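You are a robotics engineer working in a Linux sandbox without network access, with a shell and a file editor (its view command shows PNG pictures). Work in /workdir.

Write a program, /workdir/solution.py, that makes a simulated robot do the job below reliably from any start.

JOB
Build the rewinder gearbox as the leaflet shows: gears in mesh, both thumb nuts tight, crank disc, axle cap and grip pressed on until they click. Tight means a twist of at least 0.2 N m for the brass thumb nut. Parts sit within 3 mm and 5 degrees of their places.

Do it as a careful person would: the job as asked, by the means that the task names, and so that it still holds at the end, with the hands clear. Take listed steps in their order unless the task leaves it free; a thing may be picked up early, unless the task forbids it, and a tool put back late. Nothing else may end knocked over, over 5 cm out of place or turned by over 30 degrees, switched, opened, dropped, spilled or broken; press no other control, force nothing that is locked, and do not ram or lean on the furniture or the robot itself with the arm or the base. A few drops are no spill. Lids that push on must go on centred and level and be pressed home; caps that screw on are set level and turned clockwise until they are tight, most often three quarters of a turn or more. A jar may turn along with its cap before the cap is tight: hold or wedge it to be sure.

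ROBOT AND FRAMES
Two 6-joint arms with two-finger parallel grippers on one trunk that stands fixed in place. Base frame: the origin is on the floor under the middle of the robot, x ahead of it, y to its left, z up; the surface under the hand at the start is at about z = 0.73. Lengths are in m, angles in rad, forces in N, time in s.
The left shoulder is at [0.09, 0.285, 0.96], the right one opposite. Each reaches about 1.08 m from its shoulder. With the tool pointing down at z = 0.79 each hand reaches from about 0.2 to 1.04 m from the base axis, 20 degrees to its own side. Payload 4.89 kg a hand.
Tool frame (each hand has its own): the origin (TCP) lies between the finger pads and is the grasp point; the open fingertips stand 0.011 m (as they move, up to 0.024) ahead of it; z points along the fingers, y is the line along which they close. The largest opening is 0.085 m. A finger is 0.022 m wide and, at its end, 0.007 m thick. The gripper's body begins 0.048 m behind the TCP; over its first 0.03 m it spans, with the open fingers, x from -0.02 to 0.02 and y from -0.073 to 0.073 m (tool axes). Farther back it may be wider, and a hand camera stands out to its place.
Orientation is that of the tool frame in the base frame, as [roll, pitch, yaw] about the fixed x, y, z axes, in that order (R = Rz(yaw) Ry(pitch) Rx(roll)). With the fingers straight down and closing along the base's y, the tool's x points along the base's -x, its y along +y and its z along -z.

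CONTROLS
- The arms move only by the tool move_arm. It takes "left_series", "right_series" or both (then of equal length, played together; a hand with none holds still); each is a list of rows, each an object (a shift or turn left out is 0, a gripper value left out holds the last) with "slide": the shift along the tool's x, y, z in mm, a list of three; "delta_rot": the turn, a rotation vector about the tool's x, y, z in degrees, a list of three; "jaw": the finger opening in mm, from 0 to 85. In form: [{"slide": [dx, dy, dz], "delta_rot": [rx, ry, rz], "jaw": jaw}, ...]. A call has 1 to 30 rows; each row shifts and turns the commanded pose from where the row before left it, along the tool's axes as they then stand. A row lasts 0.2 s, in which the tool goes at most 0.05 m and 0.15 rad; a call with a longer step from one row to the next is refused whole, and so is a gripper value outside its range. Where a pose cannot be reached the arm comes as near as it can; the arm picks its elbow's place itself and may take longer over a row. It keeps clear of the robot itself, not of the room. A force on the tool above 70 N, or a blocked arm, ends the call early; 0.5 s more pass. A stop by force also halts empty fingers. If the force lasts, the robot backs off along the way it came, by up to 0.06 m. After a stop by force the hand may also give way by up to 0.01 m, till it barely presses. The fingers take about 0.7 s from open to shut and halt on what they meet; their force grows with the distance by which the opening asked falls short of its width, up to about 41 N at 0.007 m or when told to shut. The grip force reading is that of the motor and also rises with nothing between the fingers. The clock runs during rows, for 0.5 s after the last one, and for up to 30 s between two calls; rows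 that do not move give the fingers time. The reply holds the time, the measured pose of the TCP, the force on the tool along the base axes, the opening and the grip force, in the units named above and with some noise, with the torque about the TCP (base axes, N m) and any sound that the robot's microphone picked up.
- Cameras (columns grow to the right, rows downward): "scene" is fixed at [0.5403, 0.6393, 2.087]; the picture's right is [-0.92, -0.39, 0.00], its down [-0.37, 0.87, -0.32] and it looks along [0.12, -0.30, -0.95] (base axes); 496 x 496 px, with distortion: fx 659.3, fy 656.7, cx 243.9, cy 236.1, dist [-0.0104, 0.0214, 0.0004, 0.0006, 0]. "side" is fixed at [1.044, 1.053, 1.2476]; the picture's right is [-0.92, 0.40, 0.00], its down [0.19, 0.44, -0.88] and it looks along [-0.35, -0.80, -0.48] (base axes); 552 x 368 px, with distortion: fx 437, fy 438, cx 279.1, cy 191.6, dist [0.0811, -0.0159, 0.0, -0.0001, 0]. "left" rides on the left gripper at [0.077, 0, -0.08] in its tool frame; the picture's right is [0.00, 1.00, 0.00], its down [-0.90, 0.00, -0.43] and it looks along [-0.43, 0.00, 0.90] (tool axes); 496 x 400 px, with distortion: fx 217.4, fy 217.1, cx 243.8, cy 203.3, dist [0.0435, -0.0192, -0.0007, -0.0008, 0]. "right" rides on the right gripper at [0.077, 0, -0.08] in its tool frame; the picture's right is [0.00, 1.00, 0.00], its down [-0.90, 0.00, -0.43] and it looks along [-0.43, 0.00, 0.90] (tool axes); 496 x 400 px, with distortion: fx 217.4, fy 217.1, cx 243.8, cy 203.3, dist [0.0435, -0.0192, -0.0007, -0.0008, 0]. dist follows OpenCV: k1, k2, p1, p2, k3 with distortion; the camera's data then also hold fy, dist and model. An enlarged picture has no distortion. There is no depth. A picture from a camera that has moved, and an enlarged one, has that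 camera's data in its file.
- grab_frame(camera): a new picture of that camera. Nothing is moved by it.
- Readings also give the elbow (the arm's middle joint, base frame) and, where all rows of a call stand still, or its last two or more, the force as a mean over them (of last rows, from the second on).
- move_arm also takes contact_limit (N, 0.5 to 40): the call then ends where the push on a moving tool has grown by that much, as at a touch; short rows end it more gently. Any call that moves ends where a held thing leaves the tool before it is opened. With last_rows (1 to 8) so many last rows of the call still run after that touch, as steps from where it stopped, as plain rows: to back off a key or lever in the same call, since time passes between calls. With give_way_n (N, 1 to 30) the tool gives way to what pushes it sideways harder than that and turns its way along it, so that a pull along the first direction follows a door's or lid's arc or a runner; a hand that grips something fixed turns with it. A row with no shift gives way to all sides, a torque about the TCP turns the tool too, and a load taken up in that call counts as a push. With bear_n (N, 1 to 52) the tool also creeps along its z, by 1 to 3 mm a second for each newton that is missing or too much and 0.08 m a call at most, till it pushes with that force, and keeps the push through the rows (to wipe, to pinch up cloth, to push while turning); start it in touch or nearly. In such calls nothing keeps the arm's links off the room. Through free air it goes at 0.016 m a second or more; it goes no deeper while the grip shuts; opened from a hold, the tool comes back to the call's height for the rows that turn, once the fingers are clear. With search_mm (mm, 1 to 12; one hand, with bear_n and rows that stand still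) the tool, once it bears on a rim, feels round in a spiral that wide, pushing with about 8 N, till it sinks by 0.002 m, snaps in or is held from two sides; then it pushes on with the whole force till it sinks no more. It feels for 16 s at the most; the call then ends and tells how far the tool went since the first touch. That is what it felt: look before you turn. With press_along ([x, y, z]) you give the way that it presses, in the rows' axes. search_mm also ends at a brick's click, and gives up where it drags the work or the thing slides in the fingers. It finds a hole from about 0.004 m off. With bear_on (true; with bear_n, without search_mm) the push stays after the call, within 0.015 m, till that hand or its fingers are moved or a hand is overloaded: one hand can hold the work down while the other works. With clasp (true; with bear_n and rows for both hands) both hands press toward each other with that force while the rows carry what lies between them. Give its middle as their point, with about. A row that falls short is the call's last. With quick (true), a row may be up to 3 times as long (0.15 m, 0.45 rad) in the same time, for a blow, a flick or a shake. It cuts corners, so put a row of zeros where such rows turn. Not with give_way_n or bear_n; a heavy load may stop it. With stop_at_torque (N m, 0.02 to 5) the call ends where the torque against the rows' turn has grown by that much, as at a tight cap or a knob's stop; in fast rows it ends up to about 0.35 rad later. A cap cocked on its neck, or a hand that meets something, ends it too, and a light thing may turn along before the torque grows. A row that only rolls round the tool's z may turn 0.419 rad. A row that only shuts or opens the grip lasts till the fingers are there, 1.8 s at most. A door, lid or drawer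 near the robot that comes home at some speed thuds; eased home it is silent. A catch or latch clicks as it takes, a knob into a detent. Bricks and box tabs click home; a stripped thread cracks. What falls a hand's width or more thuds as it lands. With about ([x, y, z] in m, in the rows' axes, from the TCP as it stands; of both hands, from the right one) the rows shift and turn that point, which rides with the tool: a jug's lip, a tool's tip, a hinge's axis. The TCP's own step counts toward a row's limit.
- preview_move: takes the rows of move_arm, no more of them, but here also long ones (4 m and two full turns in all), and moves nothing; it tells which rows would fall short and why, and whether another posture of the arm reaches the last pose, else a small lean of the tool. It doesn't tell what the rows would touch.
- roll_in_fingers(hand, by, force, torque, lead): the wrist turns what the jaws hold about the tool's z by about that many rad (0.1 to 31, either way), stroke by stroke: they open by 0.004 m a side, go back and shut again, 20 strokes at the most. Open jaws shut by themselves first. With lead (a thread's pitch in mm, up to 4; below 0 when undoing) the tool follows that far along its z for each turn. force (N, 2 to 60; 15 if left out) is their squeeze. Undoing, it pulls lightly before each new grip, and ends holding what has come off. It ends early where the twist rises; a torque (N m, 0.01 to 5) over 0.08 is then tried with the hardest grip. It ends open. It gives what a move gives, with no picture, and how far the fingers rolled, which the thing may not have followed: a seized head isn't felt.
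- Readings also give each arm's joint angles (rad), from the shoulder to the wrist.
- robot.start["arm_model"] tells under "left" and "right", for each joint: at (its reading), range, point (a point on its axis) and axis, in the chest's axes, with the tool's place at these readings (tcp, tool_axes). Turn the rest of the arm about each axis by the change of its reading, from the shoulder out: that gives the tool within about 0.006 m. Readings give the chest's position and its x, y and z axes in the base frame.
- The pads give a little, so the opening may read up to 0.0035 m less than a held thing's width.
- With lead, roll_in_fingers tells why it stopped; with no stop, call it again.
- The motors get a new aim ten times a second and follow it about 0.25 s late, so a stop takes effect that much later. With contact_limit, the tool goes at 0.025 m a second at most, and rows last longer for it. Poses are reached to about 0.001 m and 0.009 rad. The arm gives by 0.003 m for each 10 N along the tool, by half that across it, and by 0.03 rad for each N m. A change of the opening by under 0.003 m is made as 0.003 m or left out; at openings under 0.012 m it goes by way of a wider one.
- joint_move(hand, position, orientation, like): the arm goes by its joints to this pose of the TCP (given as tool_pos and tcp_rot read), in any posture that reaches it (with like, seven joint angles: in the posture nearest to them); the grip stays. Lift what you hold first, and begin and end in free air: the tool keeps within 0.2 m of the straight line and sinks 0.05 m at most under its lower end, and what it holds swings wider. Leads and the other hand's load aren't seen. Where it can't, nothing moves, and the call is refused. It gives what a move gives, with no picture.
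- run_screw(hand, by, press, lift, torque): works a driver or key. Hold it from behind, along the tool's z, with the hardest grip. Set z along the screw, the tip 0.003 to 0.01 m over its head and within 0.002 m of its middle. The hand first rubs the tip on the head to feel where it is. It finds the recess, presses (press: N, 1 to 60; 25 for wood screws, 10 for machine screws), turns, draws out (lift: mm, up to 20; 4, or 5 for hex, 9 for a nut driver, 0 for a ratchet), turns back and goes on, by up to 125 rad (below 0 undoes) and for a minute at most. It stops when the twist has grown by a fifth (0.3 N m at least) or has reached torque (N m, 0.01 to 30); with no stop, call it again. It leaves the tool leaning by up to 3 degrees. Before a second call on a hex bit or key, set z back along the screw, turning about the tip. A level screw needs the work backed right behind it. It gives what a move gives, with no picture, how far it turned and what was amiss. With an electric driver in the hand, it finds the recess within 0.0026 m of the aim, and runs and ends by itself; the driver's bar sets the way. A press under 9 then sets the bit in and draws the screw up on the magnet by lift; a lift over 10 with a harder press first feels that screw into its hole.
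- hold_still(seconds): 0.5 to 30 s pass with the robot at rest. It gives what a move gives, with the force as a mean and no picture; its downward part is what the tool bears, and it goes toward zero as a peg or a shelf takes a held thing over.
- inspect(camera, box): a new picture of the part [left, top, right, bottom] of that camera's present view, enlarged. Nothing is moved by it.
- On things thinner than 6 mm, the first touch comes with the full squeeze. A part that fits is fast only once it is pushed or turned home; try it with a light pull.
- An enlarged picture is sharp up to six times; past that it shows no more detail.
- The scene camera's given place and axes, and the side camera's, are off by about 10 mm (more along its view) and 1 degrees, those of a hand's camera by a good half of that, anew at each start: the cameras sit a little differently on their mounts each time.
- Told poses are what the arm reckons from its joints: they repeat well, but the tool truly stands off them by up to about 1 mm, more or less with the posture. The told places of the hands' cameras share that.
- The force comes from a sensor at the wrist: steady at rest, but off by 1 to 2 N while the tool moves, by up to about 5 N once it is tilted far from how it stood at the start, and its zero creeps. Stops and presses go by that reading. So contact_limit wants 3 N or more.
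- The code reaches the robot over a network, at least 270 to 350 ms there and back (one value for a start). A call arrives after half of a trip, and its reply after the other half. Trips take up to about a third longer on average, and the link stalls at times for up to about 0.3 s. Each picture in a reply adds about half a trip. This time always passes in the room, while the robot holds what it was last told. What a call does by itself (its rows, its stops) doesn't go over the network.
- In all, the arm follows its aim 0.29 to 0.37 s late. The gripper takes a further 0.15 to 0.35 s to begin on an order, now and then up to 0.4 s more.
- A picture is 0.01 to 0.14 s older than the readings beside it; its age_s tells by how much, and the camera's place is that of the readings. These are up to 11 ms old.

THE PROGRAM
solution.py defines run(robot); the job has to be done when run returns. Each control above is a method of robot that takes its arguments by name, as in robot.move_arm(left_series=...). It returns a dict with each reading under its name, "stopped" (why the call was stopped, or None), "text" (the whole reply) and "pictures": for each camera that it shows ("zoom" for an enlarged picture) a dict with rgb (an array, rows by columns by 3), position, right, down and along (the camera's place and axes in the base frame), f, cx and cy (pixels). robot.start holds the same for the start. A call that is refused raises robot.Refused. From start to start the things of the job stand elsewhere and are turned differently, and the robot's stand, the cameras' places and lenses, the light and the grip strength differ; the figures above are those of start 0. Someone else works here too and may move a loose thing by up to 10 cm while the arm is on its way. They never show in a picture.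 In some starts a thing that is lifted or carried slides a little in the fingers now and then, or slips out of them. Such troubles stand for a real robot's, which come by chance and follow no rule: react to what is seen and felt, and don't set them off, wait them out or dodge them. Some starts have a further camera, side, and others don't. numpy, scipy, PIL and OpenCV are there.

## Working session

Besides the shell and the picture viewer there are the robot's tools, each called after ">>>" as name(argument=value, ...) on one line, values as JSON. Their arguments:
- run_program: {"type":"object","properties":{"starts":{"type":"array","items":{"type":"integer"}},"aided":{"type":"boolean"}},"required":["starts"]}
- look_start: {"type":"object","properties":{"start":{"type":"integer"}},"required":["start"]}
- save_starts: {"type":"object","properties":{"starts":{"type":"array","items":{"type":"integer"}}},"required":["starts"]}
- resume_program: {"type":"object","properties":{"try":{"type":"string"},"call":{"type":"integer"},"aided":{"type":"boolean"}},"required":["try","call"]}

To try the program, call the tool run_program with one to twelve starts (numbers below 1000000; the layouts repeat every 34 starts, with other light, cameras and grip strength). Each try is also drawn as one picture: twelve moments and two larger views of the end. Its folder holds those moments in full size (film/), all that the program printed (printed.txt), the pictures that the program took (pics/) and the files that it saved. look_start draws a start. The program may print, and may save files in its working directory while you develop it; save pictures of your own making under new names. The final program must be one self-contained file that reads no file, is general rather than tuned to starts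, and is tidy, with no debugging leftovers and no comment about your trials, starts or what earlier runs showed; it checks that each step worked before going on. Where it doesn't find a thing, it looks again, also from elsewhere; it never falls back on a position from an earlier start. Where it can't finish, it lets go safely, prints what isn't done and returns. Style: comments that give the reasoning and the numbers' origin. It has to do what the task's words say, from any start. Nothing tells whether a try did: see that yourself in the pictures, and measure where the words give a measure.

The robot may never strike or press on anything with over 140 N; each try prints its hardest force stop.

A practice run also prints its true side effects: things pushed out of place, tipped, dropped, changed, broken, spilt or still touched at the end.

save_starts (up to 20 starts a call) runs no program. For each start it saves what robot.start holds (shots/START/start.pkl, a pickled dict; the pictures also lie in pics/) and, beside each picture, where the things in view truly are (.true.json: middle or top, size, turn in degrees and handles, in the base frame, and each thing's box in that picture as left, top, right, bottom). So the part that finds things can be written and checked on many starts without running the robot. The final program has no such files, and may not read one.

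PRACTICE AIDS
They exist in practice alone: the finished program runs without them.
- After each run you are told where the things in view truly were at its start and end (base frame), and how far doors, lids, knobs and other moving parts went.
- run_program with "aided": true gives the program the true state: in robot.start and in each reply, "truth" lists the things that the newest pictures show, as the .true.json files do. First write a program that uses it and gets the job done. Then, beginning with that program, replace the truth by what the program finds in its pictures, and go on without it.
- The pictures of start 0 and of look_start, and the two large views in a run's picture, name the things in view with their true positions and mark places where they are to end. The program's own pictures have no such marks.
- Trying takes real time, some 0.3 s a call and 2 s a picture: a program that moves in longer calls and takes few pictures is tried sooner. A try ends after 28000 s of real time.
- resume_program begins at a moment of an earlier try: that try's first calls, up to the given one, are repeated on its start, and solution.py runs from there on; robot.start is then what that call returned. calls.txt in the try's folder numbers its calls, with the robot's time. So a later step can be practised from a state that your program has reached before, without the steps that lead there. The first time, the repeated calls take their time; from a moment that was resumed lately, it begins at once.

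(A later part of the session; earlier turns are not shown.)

```bash
cd /workdir; cat src/80_handler.py; sed -n 1,357p src/70_worker.py
```

```text
# ---------------------------------------------------------------------------
# Taking parts up and setting them down
# ---------------------------------------------------------------------------

TOUCH = 4.5        # N: over the 1 to 2 N that the force is off by in motion, under the 5 to 7 N that slide the base


class Handler(Surveyor):
    def __init__(self, robot):
        super().__init__(robot)
        self.grasp = None             # the grasp on the load
        self.setbacks = 0             # in the present step
        self.chance = np.random.default_rng(0)

    def whim(self):
        return 4 * self.setbacks * self.chance.random()

    def back_out(self):
        """Draw the hand back from between things. From the base it rises by feel, till it is over the pins."""
        arm = self.arm
        if angle_between(arm.aim.axis, -UP) > 10 * DEG or not self.over_base(arm.aim.p, 10 * MM):
            arm.move(backed(arm.aim, BACK_OFF), step=0.012)
            return
        tallest = max(t.pose(t.kind.corners)[:, 2].max() for t in [self.bench.base, *self.bench.mounted])
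        rise = tallest + 10 * MM - self.underside(arm.aim)
        if rise > 0 and arm.feel(UP * rise, TOUCH, 4 * MM) > 0:
            raise Trouble('the hand is caught on the gearbox')

    def trace_board(self, thing):
        """Where a part lies near the board's edge, the close views of it also tell just where the edge runs."""
        board = self.bench.board
        off_edge = np.abs(np.abs(board.pose.local(thing.middle)[:2]) - BOARD.boxes[0, 2:4]).min()
        if off_edge < thing.kind.extent + 25 * MM:
            for view in thing.views:
                view.screens = [s for s in view.screens if s[0] is not BOARD] + [(thing.kind, thing.pose)]
            fit = refine(thing.views, BOARD, board.pose, (4, 2.5, 1.5, 0.8), stiff((4, 4, 0.5), (0.01, 0.01, 0.2)), MM)
            if fit.share > 0.3:
                board.pose = levelled(fit.pose, board.pose.p[2])

    def pick(self, thing, grasp):
        """Take the part and lift it clear. A last look shows whether it is still there, and just where."""
        arm, kind = self.arm, thing.kind
        self.travel(backed(grasp.tool, BACK_OFF), grasp.opening)
        view = self.close_look(thing, 6 * MM)
        fit = refine([view], kind, thing.pose, (1.5, 0.8, 0.5, 0.3), stiff((3, 3, 0.4), (0.1, 0.1, 3)))
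        shift = (fit.pose(kind.middle) - thing.middle) * (1, 1, 0)
        if fit.share < 0.4 or np.linalg.norm(shift) > 2.5 * MM:
            thing.sure = False
            return False
        thing.pose = thing.pose.shifted(shift)
        short = arm.feel(grasp.tool.p + shift - arm.aim.p, TOUCH, 4 * MM)
        if short < 1.5 * MM:
            grasp.held = centred(kind, arm.pose.inverse() @ thing.pose)
            arm.set_jaw(0)
            # The pads give by up to 3.5 mm. A tube taken by its ends may swing round between them.
            if abs(arm.opening - grasp.width) < 4.5 * MM or (grasp.width not in kind.holds and arm.opening > 6 * MM):
                self.bench.loose.remove(thing)
                self.load, self.grasp, grasp.shut = Thing(kind, grasp.held), grasp, arm.opening
                lifted = arm.aim.shifted(UP * 25 * MM)
                if Posture(lifted).possible() and not self.over_base(thing.middle):
                    arm.move(lifted, step=0.012)
                else:
                    self.back_out()
                return True
            arm.set_jaw(max(grasp.opening, arm.opening + 10 * MM))
        thing.sure = False
        self.setbacks += 1
        self.back_out()
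        return False

    def let_go(self, play):
        """Open by play. Returns the part where it was let go."""
        thing = self.in_hand()[0]
        self.arm.set_jaw(min(self.grasp.shut + play, OPEN))
        self.load = None
        return thing

    def note_fall(self, thing):
        """A part that has left the hand is looked for first on the board below."""
        thing.pose = thing.pose.shifted(UP * (self.bench.top - lowest(thing.kind, thing.pose)))
        thing.sure = False
        self.bench.loose.append(thing)

    def set_down(self):
        """Put the load on a free place of the board, upright if the grasp allows."""
        tool = plan_set_down(self.bench, self.load.kind, self.load.pose, self.grasp.width, self.grasp.lean)
        if not tool:
            raise Trouble('no free place on the board')
        self.travel(tool.shifted(UP * 25 * MM))
        self.arm.feel(-UP * 26.5 * MM, TOUCH - 1, 2 * MM)
        self.note_fall(self.let_go(12 * MM))
        self.back_out()

    def restage(self, thing):
        """Move a part that lies, leans, is far off or is hemmed in; failing that, one that is in the way."""
        bench = self.bench
        beside = sorted(set(bench.near(thing.middle, 0.06)) & set(bench.loose) - {thing},
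                        key=lambda t: np.linalg.norm(t.middle - thing.middle))
        for part in [thing] + beside:
            def onward(grasp):
                held = centred(part.kind, grasp.tool.inverse() @ part.pose)
                return 0 if plan_set_down(bench, part.kind, held, grasp.width, grasp.lean, [part]) else None

            self.trace_board(part)
            grasp = plan_grasp(bench, part, False, onward, self.whim)
            if grasp:
                return self.pick(part, grasp) and self.set_down()
        thing.sure = False
        raise Trouble(f'no way to take the {thing.kind.name}')

    def fetch(self, seat):
        """Take the part for this seat along its axis, after setting it up for that if need be."""
        for _ in range(8):
            thing, plans = self.locate(seat.kind), {}

            def onward(grasp):
                held = grasp.tool.inverse() @ thing.pose
                key = (grasp.width, round(held.p[2] / MM)) if seat.kind.round else grasp
                if key not in plans:
                    plans[key] = plan_seating(self.bench.without([thing]), seat, held, grasp.width)
                return plans[key] and plans[key][0]

            self.trace_board(thing)
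            grasp = thing.tilt < 3 * DEG and plan_grasp(self.bench, thing, True, onward, self.whim)
            if not grasp:
                self.restage(thing)
            elif self.pick(thing, grasp):
                return
        raise Trouble(f'the {seat.kind.name} could not be taken')

    def measure_load(self):
        """Look how the load sits in the fingers. Returns its pose in the room, or None if it can't be made out.

        One view tells the part's bearing well but its distance poorly. So the fit is held to where
        the part was taken across the fingers, and is free along them, which is the way it slides.
        """
        kind = self.load.kind
        views = [self.eye.zoom(self.in_hand()[0].pose(kind.corners), 8 * MM)]
        tool = self.eye.tool_of(views[0])
        taken = tool @ self.grasp.held
        weights = stiff((0.35, 1.5, 4), (1, 2, 9), tool.R)
        fit = best(refine(views, kind, start, (1.5, 0.8, 0.5, 0.3), weights) for start in phases(kind, taken))
        if fit.share < 0.6:
            leans = [turn(tool.R[:, 1] * a * DEG) @ taken.R for a in range(-24, 25, 6)]
            floor = lowest(kind, taken) + np.array([-16, 3]) * MM
            guesses = search(views, kind, leans, taken(kind.middle), MM, floor, keep=3)
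            slid = best(refine(views, kind, start, stiffness=weights)
                        for guess in guesses for start in phases(kind, guess))
            # A small part fits about as well with a false lean, so this has to fit clearly better.
            if slid.share > fit.share + 0.08:
                fit = best([fit, slid])
        if fit.share < 0.35:
            return None
        # Unless it has clearly slid, it is at the point of the line of sight nearest to where it was taken.
        pose, moved = fit.pose, fit.pose(kind.middle) - taken(kind.middle)
        if np.linalg.norm(moved) < 1.8 * MM:
            sight = unit(pose(kind.middle) - views[0].camera.p)
            pose = pose.shifted(-sight * (sight @ moved))
        self.load.pose = tool.inverse() @ pose
        return pose

    def bring_base_near(self):
        """Slide the base a little if a stud is out of reach. It is taken across its middle, astride the pins."""
        bench, arm = self.bench, self.arm
        self.examine_all()
        self.find_base()
        # It is to stay within 5 cm and 30 degrees of its place; it goes farther only if nothing else will do.
        movable = [t for t in bench.loose if t.kind is not BRIDGE]
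        for farthest, cleared in itertools.product((45 * MM, 0.12), ([], movable)):
            bare, plans = bench.without(cleared), {}

            def onward(grasp):
                plans[grasp] = plan_shift(bare, grasp, farthest)
                return plans[grasp] and plans[grasp][0]

            grasp = plan_grasp(bare, bench.base, True, onward, self.whim)
            if grasp:
                break
        else:
            raise Trouble('the base is out of reach')
        start, goal = bench.base.pose, plans[grasp][1]
        if cleared:
            return self.restage(min(cleared, key=lambda t: min(
                BASE.distance(pose.local(t.pose(t.kind.skin))).min() for pose in (start, goal))))
        self.travel(backed(grasp.tool, BACK_OFF), OPEN)
        if arm.feel(grasp.tool.p - arm.aim.p, TOUCH, 4 * MM) > MM:
            raise Trouble('something is in the way beside the base')
        arm.set_jaw(0)
        if abs(arm.opening - grasp.width) < 4.5 * MM:
            arm.move(goal @ start.inverse() @ arm.aim, step=0.005)
            bench.base_is_at(goal)
        arm.set_jaw(OPEN)
        self.back_out()
        self.find_base()


# ---------------------------------------------------------------------------
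# Getting about, and keeping track of the parts
# ---------------------------------------------------------------------------

# Both hands out of the scene camera's sight of the board, and a high place from which all is in reach.
RIGHT_PARK = np.array([0.33, -0.25, 1.2])
LEFT_PARKS = (Pose((0.25, 0.75, 1.05), pointing(0.7)), Pose((0.25, 0.12, 1.15), pointing(-0.7)))
HUB = Pose((0.58, 0.42, 1.02), pointing(0))
# The hand's turn and lean, and the base's place in the tool's frame (mm), for measuring the camera's mount.
MOUNT_LOOKS = ((0, 0, (0, 0, 180)), (0, 0, (50, 110, 130)), (0, 0, (50, -110, 130)), (0, -.4, (0, 0, 140)),
               (-1.3, 0, (-40, 0, 130)), (-1.3, .3, (60, 0, 150)), (-2.6, 0, (70, 0, 130)), (-2.6, -.4, (0, 0, 130)),
               (0, .3, (0, 0, 150)), (1.3, 0, (70, 0, 130)), (2.6, 0, (30, 90, 130)), (2.6, -.4, (30, -70, 130)))
# The board and the table around it, in squares (middle, half side) of the board's frame.
PATCHES = [((x, y), (0.125, 0.125)) for x in (-0.375, -0.125, 0.125, 0.375) for y in (-0.2, 0.05)]


def levelled(pose, z=None):
    return Pose((*pose.p[:2], pose.p[2] if z is None else z), turn(UP * bearing(pose.R[:, 0])))


def family(kind):
    """The kinds that the scene camera can mistake for this one."""
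    return (SHORT, MEDIUM, TALL) if kind.tint == 'white' else (kind,)


class Surveyor:
    """Moves the left hand clear of all that is known, and finds things with the two cameras."""

    def __init__(self, robot):
        self.robot = robot
        self.arm = Arm(robot, 'left')
        self.eye = Eye(robot, self.arm)
        self.bench = None
        self.scene_error = Pose()     # takes the scene camera from its told pose to its true one
        self.load = None              # the part in the hand; its pose is in the tool's frame
        self.empty = []               # (tint, place) where a close look showed nothing
        self.base_heights = []        # one from each look at the base

    def room(self, tool, opening):
        room = self.bench.room(tool, opening)
        if self.load:
            room = min(room, self.bench.gaps((tool @ self.load.pose)(self.load.kind.skin)).min())
        return room

    def underside(self, tool):
        fingers = tool(finger_ends(self.arm.opening, self.arm.opening))[:, 2].min()
        return min(fingers, lowest(self.load.kind, tool @ self.load.pose)) if self.load else fingers

    def is_clear(self, route, openings, spare):
        """A way must keep spare from everything, less only near its ends.

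        It also passes over the tallest loose part (38 mm), since one may have been moved unseen.
        """
        start, goal = self.arm.aim, route[-1]
        path = [pose for a, b in zip([start] + route, route) for pose in blend(a, b, 12 * MM, 0.1)]
        for pose in path:
            climbs = [self.underside(end) - MM + 0.6 * np.linalg.norm((pose.p - end.p)[:2]) for end in (start, goal)]
            if not Posture(pose).possible(-0.002) or self.underside(pose) < min(self.bench.top + 43 * MM, *climbs):
                return False
        for opening in openings:
            ends = [(end, self.room(end, opening)) for end in (start, goal)]
            for pose in path:
                need = min(spare, *(room - MM + 0.15 * np.linalg.norm(pose.p - end.p) for end, room in ends))
                if self.room(pose, opening) < need:
                    return False
        return True

    def travel(self, goal, jaw=None):
        """Go by the lowest way that is clear, so that a part that slips out does not fall far.

        Where no way has 12 mm to spare, 4 mm will do at a pace at which the arm hardly cuts corners.
        """
        start = self.arm.aim
        routes = [[goal]]
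        for height in self.bench.top + np.array([0.07, 0.095, 0.125, 0.16, 0.22]):
            rise = [max(height - pose.p[2], 0) for pose in (start, goal)]
            for lift in (lambda tool, by: tool.shifted(UP * by), backed):
                routes.append([within_reach(lift(start, rise[0])), within_reach(lift(goal, rise[1])), goal])
        routes += [[route[0], HUB, *route[1:]] for route in routes[3:]]
        for (spare, step), route in itertools.product(((12, 25 if self.load else 40), (4, 10)), routes):
            if self.is_clear(route, {self.arm.opening, jaw or self.arm.opening}, spare * MM):
                return self.arm.go(*route, jaw=jaw, step=step * MM)
        raise Trouble('no clear way')

    def scene_views(self):
        """The whole picture of the scene camera, and 16 enlarged tiles that overlap a little."""
        side = self.robot.start['pictures']['scene']['rgb'].shape[0]
        corners = np.linspace(0, side - side // 4 - 6, 4)
        boxes = [[0, 0, side, side]] + [[x, y, x + side // 4 + 6, y + side // 4 + 6] for x in corners for y in corners]
        pictures = [self.robot.inspect(camera='scene', box=box)['pictures']['zoom'] for box in boxes]
        gains = table_gains(pictures[0]['rgb'])
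        views = [view_of(picture, gains) for picture in pictures]
        for view in views:
            view.camera = self.scene_error @ view.told
        return views[0], views[1:]

    def mosaic(self, tiles, board):
        for tile in tiles:
            tile.camera = self.scene_error @ tile.told
        return from_above(tiles, board((0, -0.05, BOARD.height)), (0.54, 0.32), 0.6 * MM, bearing(board.R[:, 0]))

    def survey(self):
        """Find the board and the base, take the cameras' errors out, and note where the parts seem to be."""
        right = Arm(self.robot, 'right')
        right.play([Pose(p, right.aim.R) for p in np.linspace(right.aim.p, RIGHT_PARK, 16)[1:]])
        for park in LEFT_PARKS:
            self.arm.go(park)
            self.scene_error = Pose()
            whole, tiles = self.scene_views()
            seen = find_board(whole, tiles)
            if not seen:
                continue
            board = levelled(seen, TABLE_HEIGHT)
            self.scene_error = board @ seen.inverse()
            for guess in find_long(self.mosaic(tiles, board), BASE, board, 0)[:2]:
                self.bench = Bench(board, guess.pose)
                if self.measure_mount():
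                    change = levelled(self.bench.base.pose) @ guess.pose.inverse()
                    self.scene_error = change @ self.scene_error
                    self.bench.board.pose = change @ board
                    return self.note_parts([(self.mosaic(tiles, self.bench.board.pose), PATCHES)], LOOSE_KINDS)
            self.arm.go(HUB)
        raise Trouble('the base was not found')

    def measure_mount(self):
        """Look at the base from all round. Gives its pose and the error of the camera's mount."""
        bench, looks = self.bench, []
        bench.base.sure = False
        self.eye.mount = Pose()
        self.arm.go(HUB)
        self.eye.balance(bench.board.pose)
        for turned, lean, stand in MOUNT_LOOKS:
            base = bench.base.pose
            point = base(UP * 18 * MM)
            heading, outward = Posture(Pose(point, DOWNWARD)).azimuth, level(bearing(point - SHOULDER) + np.pi / 2)
            axes = (turn(-outward * more) @ leaning(heading + turned, lean) for more in np.arange(0, 1, 0.05))
            tools = (Pose(point - R @ stand * MM, R) for R in axes)
            tool = next((t for t in tools if Posture(t).possible(0.005) and bench.room(t, OPEN) > 15 * MM), None)
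            if not tool:
                continue
            self.travel(tool, OPEN)
            view = self.eye.zoom(base(BASE.corners), 10 * MM if looks else 30 * MM)
            guess = search([view], BASE, [turn(UP * a * DEG) @ base.R for a in (-2, 0, 2)], base(BASE.middle),
                           20 * MM if looks else 45 * MM, base.p[2] + PLUS_MINUS * 12 * MM)[0]
            fit = refine([view], BASE, guess, (5, 3, 2, 1.2, 0.7, 0.4, 0.3), stiff((50, 50, 20), (1, 1, 9)))
            if fit.share > 0.4:
                looks.append((view, edge_matches(view, BASE, fit.pose, 0.4 * MM, 1.5 * MM)))
                self.eye.mount, bench.base.pose, error = fit_mount(looks, self.eye.mount,
                                                                   base if looks[1:] else fit.pose)
        if len(looks) < 5 or error > 0.5 * MM:
            return False
        bench.base.pose = levelled(right_way_round([view for view, _ in looks], BASE, bench.base.pose))
        bench.base.sure = True
        self.base_heights = [bench.base.pose.p[2]] * 3
        return True

    def missing(self, kind):
        """How many of the kind's family are neither mounted, nor in the hand, nor seen from close by."""
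        known = [t for t in [*self.bench.loose, *self.bench.mounted, self.load] if t and t.sure]
        return sum(k.count - sum(t.kind is k for t in known) for k in family(kind))

    def is_new(self, kind, middle):
        """Whether a sighting is not of a known thing, of the leaflet's drawings or of a place found empty."""
        bench = self.bench
        others = [t for t in bench.loose + bench.mounted if t.kind.tint == kind.tint or t.sure and t in bench.loose]
        return (bench.board.pose.local(middle)[1] < LEAFLET_FOOT.p[1] + 13 * MM
                and all(t.kind.distance(t.pose.local(middle)) > (3 if t.kind.tint != kind.tint else 7) * MM
                        for t in others)
                and all(tint != kind.tint or np.linalg.norm((place - middle)[:2]) > 12 * MM
                        for tint, place in self.empty))

    def note_parts(self, looks, kinds, on_base=False):
        """Put the likeliest places of the missing parts on the bench. A look is a view and its patches."""
        bench, board = self.bench, self.bench.board.pose
        for kind in kinds:
            wanted = self.missing(kind) - sum(not t.sure and t.kind in family(kind) for t in bench.loose)
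            found = []
            for view, patches in looks if wanted > 0 else ():
                if kind is BRIDGE:
                    found += [(fit.score, fit.pose) for fit in find_long(view, BRIDGE, board, 9 * MM)]
                else:
                    found += sightings(view, kind, board, patches)
            for _, pose in sorted(found, key=lambda f: -f[0]):
                middle = pose(kind.middle)
                if wanted and self.is_new(kind, middle) and (on_base or not self.over_base(middle)):
                    bench.loose.append(Thing(kind, pose, sure=False))
                    wanted -= 1

    def over_base(self, point, margin=0.0):
        return (np.abs(self.bench.base.pose.local(point)[:2]) < BASE.boxes[0, 2:4] + margin).all()

    def screens(self, thing, distance=0.1):
        return [t for t in self.bench.near(thing.middle, distance) if t is not thing and t.sure] + self.in_hand()

    def in_hand(self):
        return [Thing(self.load.kind, self.arm.aim @ self.load.pose)] if self.load else []

    def close_look(self, thing, margin):
        return self.eye.zoom(thing.pose(thing.kind.corners), margin, self.screens(thing))

    def examine(self, thing):
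        """Look at a loose part from two sides, or three. It ends sure, or is struck off the bench."""
        bench, views = self.bench, []
        thing.sure = False
        kinds = [k for k in family(thing.kind) if k is thing.kind or all(t.kind is not k for t in bench.mounted)]
        floor = (bench.table - 3 * MM, bench.top + (60 if self.over_base(thing.middle, 15 * MM) else 11) * MM)

        def possible(kind, pose):
            """Whether it is sunk in nothing by over 3.3 mm. Depth in the board is to count from its top."""
            skin = np.maximum(pose(kind.skin), (-np.inf, -np.inf, bench.table + BOARD.height / 2))
            return lowest(kind, pose) > bench.table - 3.3 * MM and bench.gaps(skin, skip=bench.loose).min() > -4.5 * MM

        for _ in range(4):
            try:
                tool = self.eye.viewpoint(bench, thing, [view.camera.p - thing.middle for view in views])
            except Trouble:
                break
            self.travel(tool)
            views.append(self.close_look(thing, 22 * MM))
            if len(views) < 2:
                continue
            kind, fit = identify(views[-2:], kinds, thing.middle, 22 * MM, floor, possible)
            twins = [t for t in bench.loose + bench.mounted if t.sure and t.kind.tint == kind.tint
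                     and np.linalg.norm(t.middle - fit.pose(kind.middle)) < 6 * MM]
            if twins or fit.colour < 0.1 or fit.share < 0.2:
                break
            # A part that is found far from where the views were aimed is cut off in them.
            framed = np.linalg.norm(fit.pose(kind.middle) - thing.middle) < 15 * MM
            # The bridge's long edges also fit when it is shifted along them; then its dot does not.
            marked = kind is not BRIDGE or dot_likeness(views[-2:], fit.pose, [BRIDGE_DOT]) > 0.3
            # The smallest part shows 90 mm of edge in two views; other things' edges can feign about 50.
            if fit.share > 0.42 and fit.length > 65 and framed and marked and possible(kind, fit.pose):
                thing.kind, thing.pose, thing.sure, thing.views = kind, fit.pose, True, views[-2:]
                if kind is BRIDGE and lowest(BRIDGE, fit.pose) > bench.top + 6 * MM:
                    bench.rests = bench.rests or [Thing(RESTS, fit.pose)]
                return
            thing.pose = fit.pose.shifted(fit.pose(kind.middle) - fit.pose(thing.kind.middle))
        bench.loose.remove(thing)
        self.empty.append((thing.kind.tint, thing.middle))

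    def examine_all(self):
        while any(not t.sure for t in self.bench.loose):
            self.examine(min((t for t in self.bench.loose if not t.sure),
                             key=lambda t: np.linalg.norm(t.middle - self.arm.aim.p)))

    def looks_from_afar(self):
        self.travel(LEFT_PARKS[0])
        return [(self.mosaic(self.scene_views()[1], self.bench.board.pose), PATCHES)]

    def take_stock(self):
        """See all parts from close by before any is moved, so that the hand knows what to keep clear of."""
        self.examine_all()
        looks = None
        for _ in range(3):
            kinds = [kind for kind in LOOSE_KINDS if self.missing(kind) > 0]
            if kinds:
                looks = looks or self.looks_from_afar()
                self.note_parts(looks, kinds)
                self.examine_all()

    def looks_from_above(self):
        """The hand's camera over each patch in turn; it sees what is hidden from the scene camera."""
        looks = []
        for middle, half in PATCHES:
            point = self.bench.board.pose((*middle, BOARD.height))
            heading, outward = Posture(Pose(point, DOWNWARD)).azimuth, level(bearing(point - SHOULDER) + np.pi / 2)
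            tools = (Pose(point - R @ (0.06, 0, 0.2), R)
                     for R in (pointing(heading, -outward * lean) for lean in np.arange(0, 1, 0.1)))
            tool = next((t for t in tools if Posture(t).possible(0.01) and self.room(t, OPEN) > 15 * MM), None)
            if tool:
                self.travel(tool)
                looks.append((self.eye.zoom(point, 1.3 * half[0]), [(middle, half)]))
        return looks

    def locate(self, kind):
        """A loose part of this kind that has been seen from close by. Searches till there is one."""
        bench, looks = self.bench, None
        for take_looks in (None, self.looks_from_afar, None, None, self.looks_from_above, None, None):
            if take_looks:
                looks = take_looks()
            if looks:
                self.note_parts(looks, [kind], on_base=True)
            self.examine_all()
            found = [t for t in bench.loose if t.kind is kind]
            if found:
                self.empty = []
                # One that has come to lie on the base goes first, since it is in the way of the other.
                return min(found, key=lambda t: (not self.over_base(t.middle),
                                                 t.tilt + np.linalg.norm(t.middle - SHOULDER)))
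            if self.missing(kind) <= 0:
                # The family is complete without it, so one of the others was misjudged or has been moved.
                for thing in bench.loose:
                    thing.sure &= thing.kind not in family(kind)
        self.empty = []
        raise Trouble(f'the {kind.name} was not found')

    def base_views(self):
        """The gearbox in two or three enlarged pictures, as far as the camera has it in view."""
        bench, views = self.bench, []
        screens = [t for t in self.screens(bench.base) if t not in bench.mounted]
        for x in (-80, 0, 80):
            piece = bench.base.pose(np.array([(x + a, b, 8) for a in (-40, 40) for b in (-35, 35)]) * MM)
            if self.eye.lens.covers(self.eye.pixels(self.arm.aim, piece)).sum() >= 2:
                views.append(self.eye.zoom(piece, 8 * MM, screens))
        return views

    def track_base(self):
        """Take the base's pose anew from where the hand is. Returns whether it was made out."""
        bench, views, shape = self.bench, self.base_views(), self.bench.gearbox()
        pose, weights = bench.base.pose, stiff((5, 5, 0.7), (0.15, 0.15, 3))
        fit = best(refine(views, shape, pose, wide + (0.8, 0.5, 0.3), weights) for wide in ((2.5, 1.5), ()))
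        if views and fit.share < 0.55:
            guesses = search(views, shape, [turn(UP * a * DEG) @ pose.R for a in range(-12, 13, 2)], pose(shape.middle),
                             25 * MM, pose.p[2] + PLUS_MINUS * MM, keep=2)
            fit = best([fit] + [refine(views, shape, levelled(guess, pose.p[2]), (4, 2.5, 1.5, 0.8, 0.5, 0.3), weights)
                                for guess in guesses])
        # The long edges alone give a share of up to 0.5, so it takes more to believe that the base has moved.
        moved = np.linalg.norm(fit.pose(BASE.corners) - pose(BASE.corners), axis=1).max() > 2.5 * MM
        if fit.share < (0.55 if moved else 0.42):
            return False
        # One look tells its height to about 1.5 mm. That never changes, so all looks are pooled.
        self.base_heights.append(fit.pose.p[2])
        bench.base_is_at(levelled(fit.pose, np.median(self.base_heights)))
        return True

    def find_base(self):
        """Track the base from two sides. If it has been moved far, the scene camera tells where to look."""
        bench, rays = self.bench, []
        last = bench.base.pose

        def places():
            yield last
            view, _ = self.looks_from_afar()[0]
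            for fit in find_long(view, bench.gearbox(), bench.board.pose, 0)[:2]:
                yield levelled(fit.pose, last.p[2])

        try:
            for place, _ in ((place, side) for place in places() for side in range(2)):
                bench.base_is_at(place)
                self.travel(self.eye.viewpoint(bench, bench.base, rays[-1:]))
                rays.append(self.eye.camera(self.arm.aim).p - bench.base.middle)
                if self.track_base():
                    last = bench.base.pose
                    return
        finally:
            bench.base_is_at(last)
        raise Trouble('the base was not found')

    def base_stands(self):
        """Take the base's pose anew. Returns whether it was within 6 mm of where it was thought to be."""
        before = self.bench.base.pose
        if not self.track_base():
            self.find_base()
            return False
        return np.linalg.norm(before(BASE.corners) - self.bench.base.pose(BASE.corners), axis=1).max() < 6 * MM
```

```bash
cd /workdir; for p in 146:577 152:270 152:452 152:674 155:390; do s=${p%:*}; c=${p#*:}; echo "== $s $c: $(sed -n "$((c-14)),$((c+10))p" runs/041_start$s/calls.txt | awk '{printf "%s:%s(%d) ",$1,substr($4,1,4),$2}')"; done; ls runs/041_start152/pics | wc -l; ls runs/041_start152/pics | tail -5
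```

```text
== 146 577: 563:move(1384) 564:move(1388) 565:move(1389) 566:move(1391) 567:move(1393) 568:insp(1393) 569:move(1396) 570:insp(1396) 571:move(1409) 572:move(1410) 573:insp(1411) 574:move(1414) 575:move(1415) 576:move(1417) 577:hold(1419) 578:move(1420) 579:move(1423) 580:insp(1423) 581:insp(1423) 582:insp(1424) 583:insp(1424) 584:move(1426) 585:insp(1427) 586:insp(1427) 587:insp(1428) 
== 152 270: 256:move(520) 257:move(524) 258:move(525) 259:move(527) 260:move(529) 261:insp(529) 262:move(533) 263:insp(533) 264:move(541) 265:insp(541) 266:move(544) 267:move(545) 268:move(547) 269:move(550) 270:hold(551) 271:move(553) 272:move(556) 273:insp(557) 274:insp(557) 275:insp(558) 276:insp(558) 277:move(561) 278:insp(561) 279:insp(561) 280:insp(562) 
== 152 452: 438:move(853) 439:move(855) 440:move(858) 441:move(861) 442:insp(861) 443:insp(862) 444:insp(862) 445:insp(863) 446:move(868) 447:insp(868) 448:move(871) 449:move(873) 450:move(875) 451:move(877) 452:hold(879) 453:move(881) 454:move(884) 455:move(885) 456:move(886) 457:insp(887) 458:insp(887) 459:insp(888) 460:move(890) 461:insp(890) 462:insp(890) 
== 152 674: 660:insp(1473) 661:insp(1473) 662:move(1475) 663:move(1478) 664:move(1480) 665:move(1482) 666:move(1484) 667:move(1489) 668:move(1490) 669:insp(1490) 670:move(1493) 671:move(1495) 672:move(1497) 673:move(1499) 674:hold(1501) 675:move(1503) 676:move(1505) 677:insp(1505) 678:insp(1506) 679:insp(1506) 680:insp(1507) 681:move(1509) 682:insp(1509) 683:insp(1510) 684:insp(1510) 
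== 155 390: 376:insp(799) 377:move(801) 378:move(808) 379:move(810) 380:move(813) 381:move(815) 382:insp(815) 383:insp(816) 384:move(821) 385:insp(821) 386:move(824) 387:move(826) 388:move(828) 389:move(830) 390:hold(832) 391:move(834) 392:move(837) 393:insp(838) 394:insp(838) 395:insp(839) 396:insp(839) 397:move(842) 398:insp(842) 399:insp(843) 400:insp(844) 
668
800_zoom.png
801_zoom.json
801_zoom.png
802_zoom.json
802_zoom.png
```

```bash
cd /workdir; cat > solution.py <<'E'
def run(robot):
    s = robot.start
    print(s.get('stopped'), '| width', s.get('left_width'), '| pos', s.get('left_tool_pos'), '|',
          [l for l in s['text'].splitlines() if l.startswith('heard')])
E
```

```text
(no output)
```

>>> resume_program(try="041_start152", call=269)

```text
start 152: the program ran to its end; ended at 550 s after 0 calls; force stops 0; side effects: none; picture: runs/042_start152/film.png
truly, at the start (base frame, m): gearbox base middle [0.773, 0.301, 0.777], turned -135.0 degrees; train gear middle [1.063, 0.454, 0.76], turned 158.0 degrees; short gear spacer middle [0.813, 0.561, 0.735], turned -96.0 degrees; train gear middle [0.931, 0.272, 0.755], turned 127.0 degrees; medium gear spacer middle [0.756, 0.479, 0.739], turned -124.0 degrees; train gear middle [0.869, 0.599, 0.745], turned 36.0 degrees; tall gear spacer middle [0.776, 0.544, 0.743], turned -86.0 degrees; train gear middle [0.919, 0.397, 0.755], turned 122.0 degrees; gearbox pillar middle [0.89, 0.196, 0.761], turned 88.0 degrees; gearbox pillar middle [0.705, 0.012, 0.761], turned 171.0 degrees; gearbox bridge middle [0.709, 0.33, 0.754], turned -135.0 degrees; brass thumb nut middle [0.684, 0.129, 0.748], turned -135.0 degrees; brass thumb nut middle [0.483, 0.103, 0.748], turned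 -126.0 degrees; crank disc middle [0.504, 0.194, 0.756], turned -92.0 degrees; axle cap middle [0.576, 0.004, 0.749], turned -25.0 degrees; crank grip middle [0.613, 0.106, 0.748], turned 35.0 degrees
truly, at the end (base frame, m): gearbox base middle [0.772, 0.301, 0.777], turned -134.0 degrees; train gear middle [0.809, 0.338, 0.769], turned -161.0 degrees; short gear spacer middle [0.784, 0.313, 0.755], turned -65.0 degrees; train gear middle [0.785, 0.313, 0.773], turned 178.0 degrees; medium gear spacer middle [0.76, 0.288, 0.76], turned -34.0 degrees; train gear middle [0.8, 0.205, 0.751], turned 16.0 degrees; tall gear spacer middle [0.776, 0.544, 0.743], turned -86.0 degrees; train gear middle [0.919, 0.397, 0.756], turned 122.0 degrees; gearbox pillar middle [0.89, 0.196, 0.761], turned 88.0 degrees; gearbox pillar middle [0.705, 0.012, 0.761], turned 171.0 degrees; gearbox bridge middle [0.709, 0.33, 0.754], turned -135.0 degrees; brass thumb nut middle [0.684, 0.129, 0.748], turned -135.0 degrees; brass thumb nut middle [0.483, 0.103, 0.748], turned -126.0 degrees; crank disc middle [0.504, 0.194, 0.756], turned -92.0 degrees; axle cap middle [0.576, 0.004, 0.749], turned -25.0 degrees; crank grip middle [0.613, 0.107, 0.749], turned 115.0 degrees
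stopped in row 8 (left hand): the held thing left the tool; the commanded pose is now the measured one | width 0.0 | pos [0.7885, 0.2309, 0.8671] | ['heard: thud']
```

>>> resume_program(try="041_start152", call=451)

```text
start 152: the program ran to its end; ended at 918 s after 0 calls; force stops 1, the hardest at 70 N; side effects: none; picture: runs/043_start152/film.png
truly, at the start (base frame, m): gearbox base middle [0.773, 0.301, 0.777], turned -135.0 degrees; train gear middle [1.063, 0.454, 0.76], turned 158.0 degrees; short gear spacer middle [0.813, 0.561, 0.735], turned -96.0 degrees; train gear middle [0.931, 0.272, 0.755], turned 127.0 degrees; medium gear spacer middle [0.756, 0.479, 0.739], turned -124.0 degrees; train gear middle [0.869, 0.599, 0.745], turned 36.0 degrees; tall gear spacer middle [0.776, 0.544, 0.743], turned -86.0 degrees; train gear middle [0.919, 0.397, 0.755], turned 122.0 degrees; gearbox pillar middle [0.89, 0.196, 0.761], turned 88.0 degrees; gearbox pillar middle [0.705, 0.012, 0.761], turned 171.0 degrees; gearbox bridge middle [0.709, 0.33, 0.754], turned -135.0 degrees; brass thumb nut middle [0.684, 0.129, 0.748], turned -135.0 degrees; brass thumb nut middle [0.483, 0.103, 0.748], turned -126.0 degrees; crank disc middle [0.504, 0.194, 0.756], turned -92.0 degrees; axle cap middle [0.576, 0.004, 0.749], turned -25.0 degrees; crank grip middle [0.613, 0.106, 0.748], turned 35.0 degrees
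truly, at the end (base frame, m): gearbox base middle [0.762, 0.3, 0.777], turned -130.0 degrees; train gear middle [0.796, 0.339, 0.769], turned -31.0 degrees; train gear middle [0.773, 0.313, 0.773], turned -85.0 degrees; medium gear spacer middle [0.751, 0.287, 0.76], turned -34.0 degrees; train gear middle [0.751, 0.286, 0.777], turned 19.0 degrees; tall gear spacer middle [0.776, 0.544, 0.743], turned -86.0 degrees; train gear middle [0.919, 0.397, 0.755], turned 122.0 degrees; gearbox pillar middle [0.89, 0.196, 0.761], turned 88.0 degrees; gearbox pillar middle [0.705, 0.012, 0.761], turned 171.0 degrees; gearbox bridge middle [0.703, 0.338, 0.754], turned -145.0 degrees; brass thumb nut middle [0.685, 0.129, 0.748], turned -135.0 degrees; brass thumb nut middle [0.483, 0.103, 0.748], turned -126.0 degrees; crank disc middle [0.504, 0.195, 0.756], turned -92.0 degrees; axle cap middle [0.578, -0.006, 0.749], turned -22.0 degrees; crank grip middle [0.613, 0.107, 0.749], turned 115.0 degrees; beige work board middle [0.787, 0.274, 0.74], turned -135.0 degrees
None | width 0.0 | pos [0.7276, 0.4414, 0.861] | []
```

>>> resume_program(try="041_start152", call=673)

```text
start 152: the program ran to its end; ended at 1256 s after 0 calls; force stops 0; side effects: none; picture: runs/044_start152/film.png
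truly, at the start (base frame, m): gearbox base middle [0.773, 0.301, 0.777], turned -135.0 degrees; train gear middle [1.063, 0.454, 0.76], turned 158.0 degrees; short gear spacer middle [0.813, 0.561, 0.735], turned -96.0 degrees; train gear middle [0.931, 0.272, 0.755], turned 127.0 degrees; medium gear spacer middle [0.756, 0.479, 0.739], turned -124.0 degrees; train gear middle [0.869, 0.599, 0.745], turned 36.0 degrees; tall gear spacer middle [0.776, 0.544, 0.743], turned -86.0 degrees; train gear middle [0.919, 0.397, 0.755], turned 122.0 degrees; gearbox pillar middle [0.89, 0.196, 0.761], turned 88.0 degrees; gearbox pillar middle [0.705, 0.012, 0.761], turned 171.0 degrees; gearbox bridge middle [0.709, 0.33, 0.754], turned -135.0 degrees; brass thumb nut middle [0.684, 0.129, 0.748], turned -135.0 degrees; brass thumb nut middle [0.483, 0.103, 0.748], turned -126.0 degrees; crank disc middle [0.504, 0.194, 0.756], turned -92.0 degrees; axle cap middle [0.576, 0.004, 0.749], turned -25.0 degrees; crank grip middle [0.613, 0.106, 0.748], turned 35.0 degrees
truly, at the end (base frame, m): gearbox base middle [0.762, 0.3, 0.777], turned -130.0 degrees; train gear middle [0.796, 0.339, 0.769], turned -31.0 degrees; train gear middle [0.773, 0.313, 0.773], turned -85.0 degrees; train gear middle [0.751, 0.286, 0.777], turned 19.0 degrees; tall gear spacer middle [0.776, 0.544, 0.743], turned -86.0 degrees; train gear middle [0.919, 0.397, 0.755], turned 122.0 degrees; gearbox pillar middle [0.89, 0.196, 0.761], turned 88.0 degrees; gearbox pillar middle [0.705, 0.012, 0.761], turned 171.0 degrees; gearbox bridge middle [0.703, 0.338, 0.754], turned -145.0 degrees; brass thumb nut middle [0.685, 0.129, 0.748], turned -135.0 degrees; brass thumb nut middle [0.483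, 0.103, 0.748], turned -126.0 degrees; crank disc middle [0.504, 0.195, 0.756], turned -92.0 degrees; axle cap middle [0.578, -0.006, 0.749], turned -22.0 degrees; crank grip middle [0.613, 0.107, 0.749], turned 115.0 degrees
None | width 0.0 | pos [0.1009, 1.0235, 0.4748] | []
```

>>> resume_program(try="041_start155", call=389)

```text
start 155: the program ran to its end; ended at 831 s after 0 calls; force stops 0; side effects: none; picture: runs/045_start155/film.png
truly, at the start (base frame, m): gearbox base middle [0.801, 0.26, 0.777], turned -135.0 degrees; train gear middle [1.065, 0.434, 0.76], turned -70.0 degrees; short gear spacer middle [0.81, 0.38, 0.746], turned -163.0 degrees; train gear middle [1.012, 0.353, 0.755], turned -117.0 degrees; medium gear spacer middle [0.866, 0.579, 0.737], turned -135.0 degrees; train gear middle [1.008, 0.513, 0.75], turned 28.0 degrees; tall gear spacer middle [0.769, 0.486, 0.743], turned -28.0 degrees; train gear middle [0.846, 0.433, 0.755], turned -86.0 degrees; gearbox pillar middle [0.762, 0.061, 0.761], turned 174.0 degrees; gearbox pillar middle [0.663, -0.016, 0.761], turned 51.0 degrees; gearbox bridge middle [0.709, 0.33, 0.754], turned -135.0 degrees; brass thumb nut middle [0.614, 0.324, 0.742], turned 5.0 degrees; brass thumb nut middle [0.47, 0.116, 0.748], turned 156.0 degrees; crank disc middle [0.543, 0.023, 0.756], turned -10.0 degrees; axle cap middle [0.561, 0.216, 0.749], turned -147.0 degrees; crank grip middle [0.592, 0.136, 0.748], turned 20.0 degrees
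truly, at the end (base frame, m): gearbox base middle [0.8, 0.258, 0.777], turned -135.0 degrees; train gear middle [0.837, 0.295, 0.769], turned 44.0 degrees; short gear spacer middle [0.812, 0.271, 0.755], turned -77.0 degrees; train gear middle [0.813, 0.27, 0.773], turned 34.0 degrees; medium gear spacer middle [0.788, 0.246, 0.76], turned 138.0 degrees; train gear middle [0.788, 0.246, 0.777], turned 139.0 degrees; tall gear spacer middle [0.763, 0.222, 0.764], turned 54.0 degrees; train gear middle [0.764, 0.222, 0.791], turned -56.0 degrees; gearbox pillar middle [0.724, 0.096, 0.75], turned -89.0 degrees; gearbox pillar middle [0.873, 0.332, 0.769], turned 126.0 degrees; gearbox bridge middle [0.709, 0.33, 0.754], turned -135.0 degrees; brass thumb nut middle [0.614, 0.324, 0.742], turned 5.0 degrees; brass thumb nut middle [0.47, 0.116, 0.748], turned 156.0 degrees; crank disc middle [0.543, 0.023, 0.756], turned -10.0 degrees; axle cap middle [0.562, 0.216, 0.749], turned -147.0 degrees; crank grip middle [0.593, 0.136, 0.749], turned 22.0 degrees
stopped in row 7 (left hand): the held thing left the tool; the commanded pose is now the measured one | width 0.0 | pos [0.7432, 0.1313, 0.8523] | []
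```

>>> resume_program(try="041_start146", call=576)

```text
start 146: the program ran to its end; ended at 1418 s after 0 calls; force stops 0; side effects: none; picture: runs/046_start146/film.png
truly, at the start (base frame, m): gearbox base middle [0.771, 0.41, 0.777], turned -138.0 degrees; train gear middle [1.013, 0.564, 0.76], turned -51.0 degrees; short gear spacer middle [0.881, 0.679, 0.746], turned -33.0 degrees; train gear middle [0.948, 0.418, 0.755], turned -83.0 degrees; medium gear spacer middle [0.846, 0.569, 0.751], turned 166.0 degrees; train gear middle [0.987, 0.683, 0.75], turned -154.0 degrees; tall gear spacer middle [0.805, 0.67, 0.743], turned -71.0 degrees; train gear middle [0.759, 0.639, 0.749], turned -37.0 degrees; gearbox pillar middle [0.82, 0.272, 0.761], turned 75.0 degrees; gearbox pillar middle [0.654, 0.148, 0.761], turned 122.0 degrees; gearbox bridge middle [0.709, 0.472, 0.754], turned -135.0 degrees; brass thumb nut middle [0.584, 0.421, 0.748], turned 102.0 degrees; brass thumb nut middle [0.635, 0.263, 0.748], turned 47.0 degrees; crank disc middle [0.547, 0.124, 0.75], turned 50.0 degrees; axle cap middle [0.487, 0.224, 0.749], turned 109.0 degrees; crank grip middle [0.48, 0.268, 0.748], turned 109.0 degrees
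truly, at the end (base frame, m): gearbox base middle [0.772, 0.41, 0.777], turned -138.0 degrees; train gear middle [0.81, 0.445, 0.769], turned 62.0 degrees; short gear spacer middle [0.785, 0.421, 0.755], turned -17.0 degrees; train gear middle [0.785, 0.422, 0.773], turned -55.0 degrees; medium gear spacer middle [0.759, 0.398, 0.76], turned -173.0 degrees; train gear middle [0.759, 0.398, 0.777], turned -54.0 degrees; tall gear spacer middle [0.733, 0.376, 0.764], turned -59.0 degrees; train gear middle [0.733, 0.376, 0.791], turned -39.0 degrees; gearbox pillar middle [0.694, 0.341, 0.769], turned 117.0 degrees; gearbox pillar middle [0.849, 0.48, 0.769], turned 179.0 degrees; gearbox bridge middle [0.772, 0.411, 0.791], turned -138.0 degrees; brass thumb nut middle [0.849, 0.48, 0.8], turned 115.0 degrees; brass thumb nut middle [0.694, 0.341, 0.8], turned 72.0 degrees; crank disc middle [0.733, 0.376, 0.809], turned -138.0 degrees; axle cap middle [0.733, 0.376, 0.812], turned 167.0 degrees; crank grip middle [0.793, 0.584, 0.749], turned 143.0 degrees
stopped in row 4 (left hand): the held thing left the tool; the commanded pose is now the measured one | width 0.0 | pos [0.7902, 0.5749, 0.7951] | []
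```

```bash
cd /workdir; cp w/final_041.py solution.py; cmp solution.py runs/041_start138/solution.py && echo restored
```

```text
restored
```

```bash
cd /workdir; cmp solution.py runs/041_start138/solution.py && echo "solution.py is the tested file"; python3 - <<'E'
import glob,os,cv2,numpy as np
d='runs/041_start152'
calls=[l.split() for l in open(d+'/calls.txt')]
ins=[int(c[0]) for c in calls if c[3]=='inspect']
z=sorted(glob.glob(d+'/pics/*_zoom.png'),key=lambda f:int(os.path.basename(f).split('_')[0]))
print(len(ins),len(z))
m=dict(zip(ins,z))
rows=[]
for c in (452,674):
    pick=[i for i in ins if i<c][-1:]+[i for i in ins if i>c][:23]
    ims=[]
    for i in pick:
        im=cv2.resize(cv2.imread(m[i]),(186,150)); cv2.putText(im,str(i),(3,16),0,0.55,(0,0,255),2); ims.append(im)
    rows+= [np.hstack(ims[k:k+8]) for k in (0,8,16)]
cv2.imwrite('w/rec152.png',np.vstack(rows))
E
```

```text
solution.py is the tested file
330 330
```

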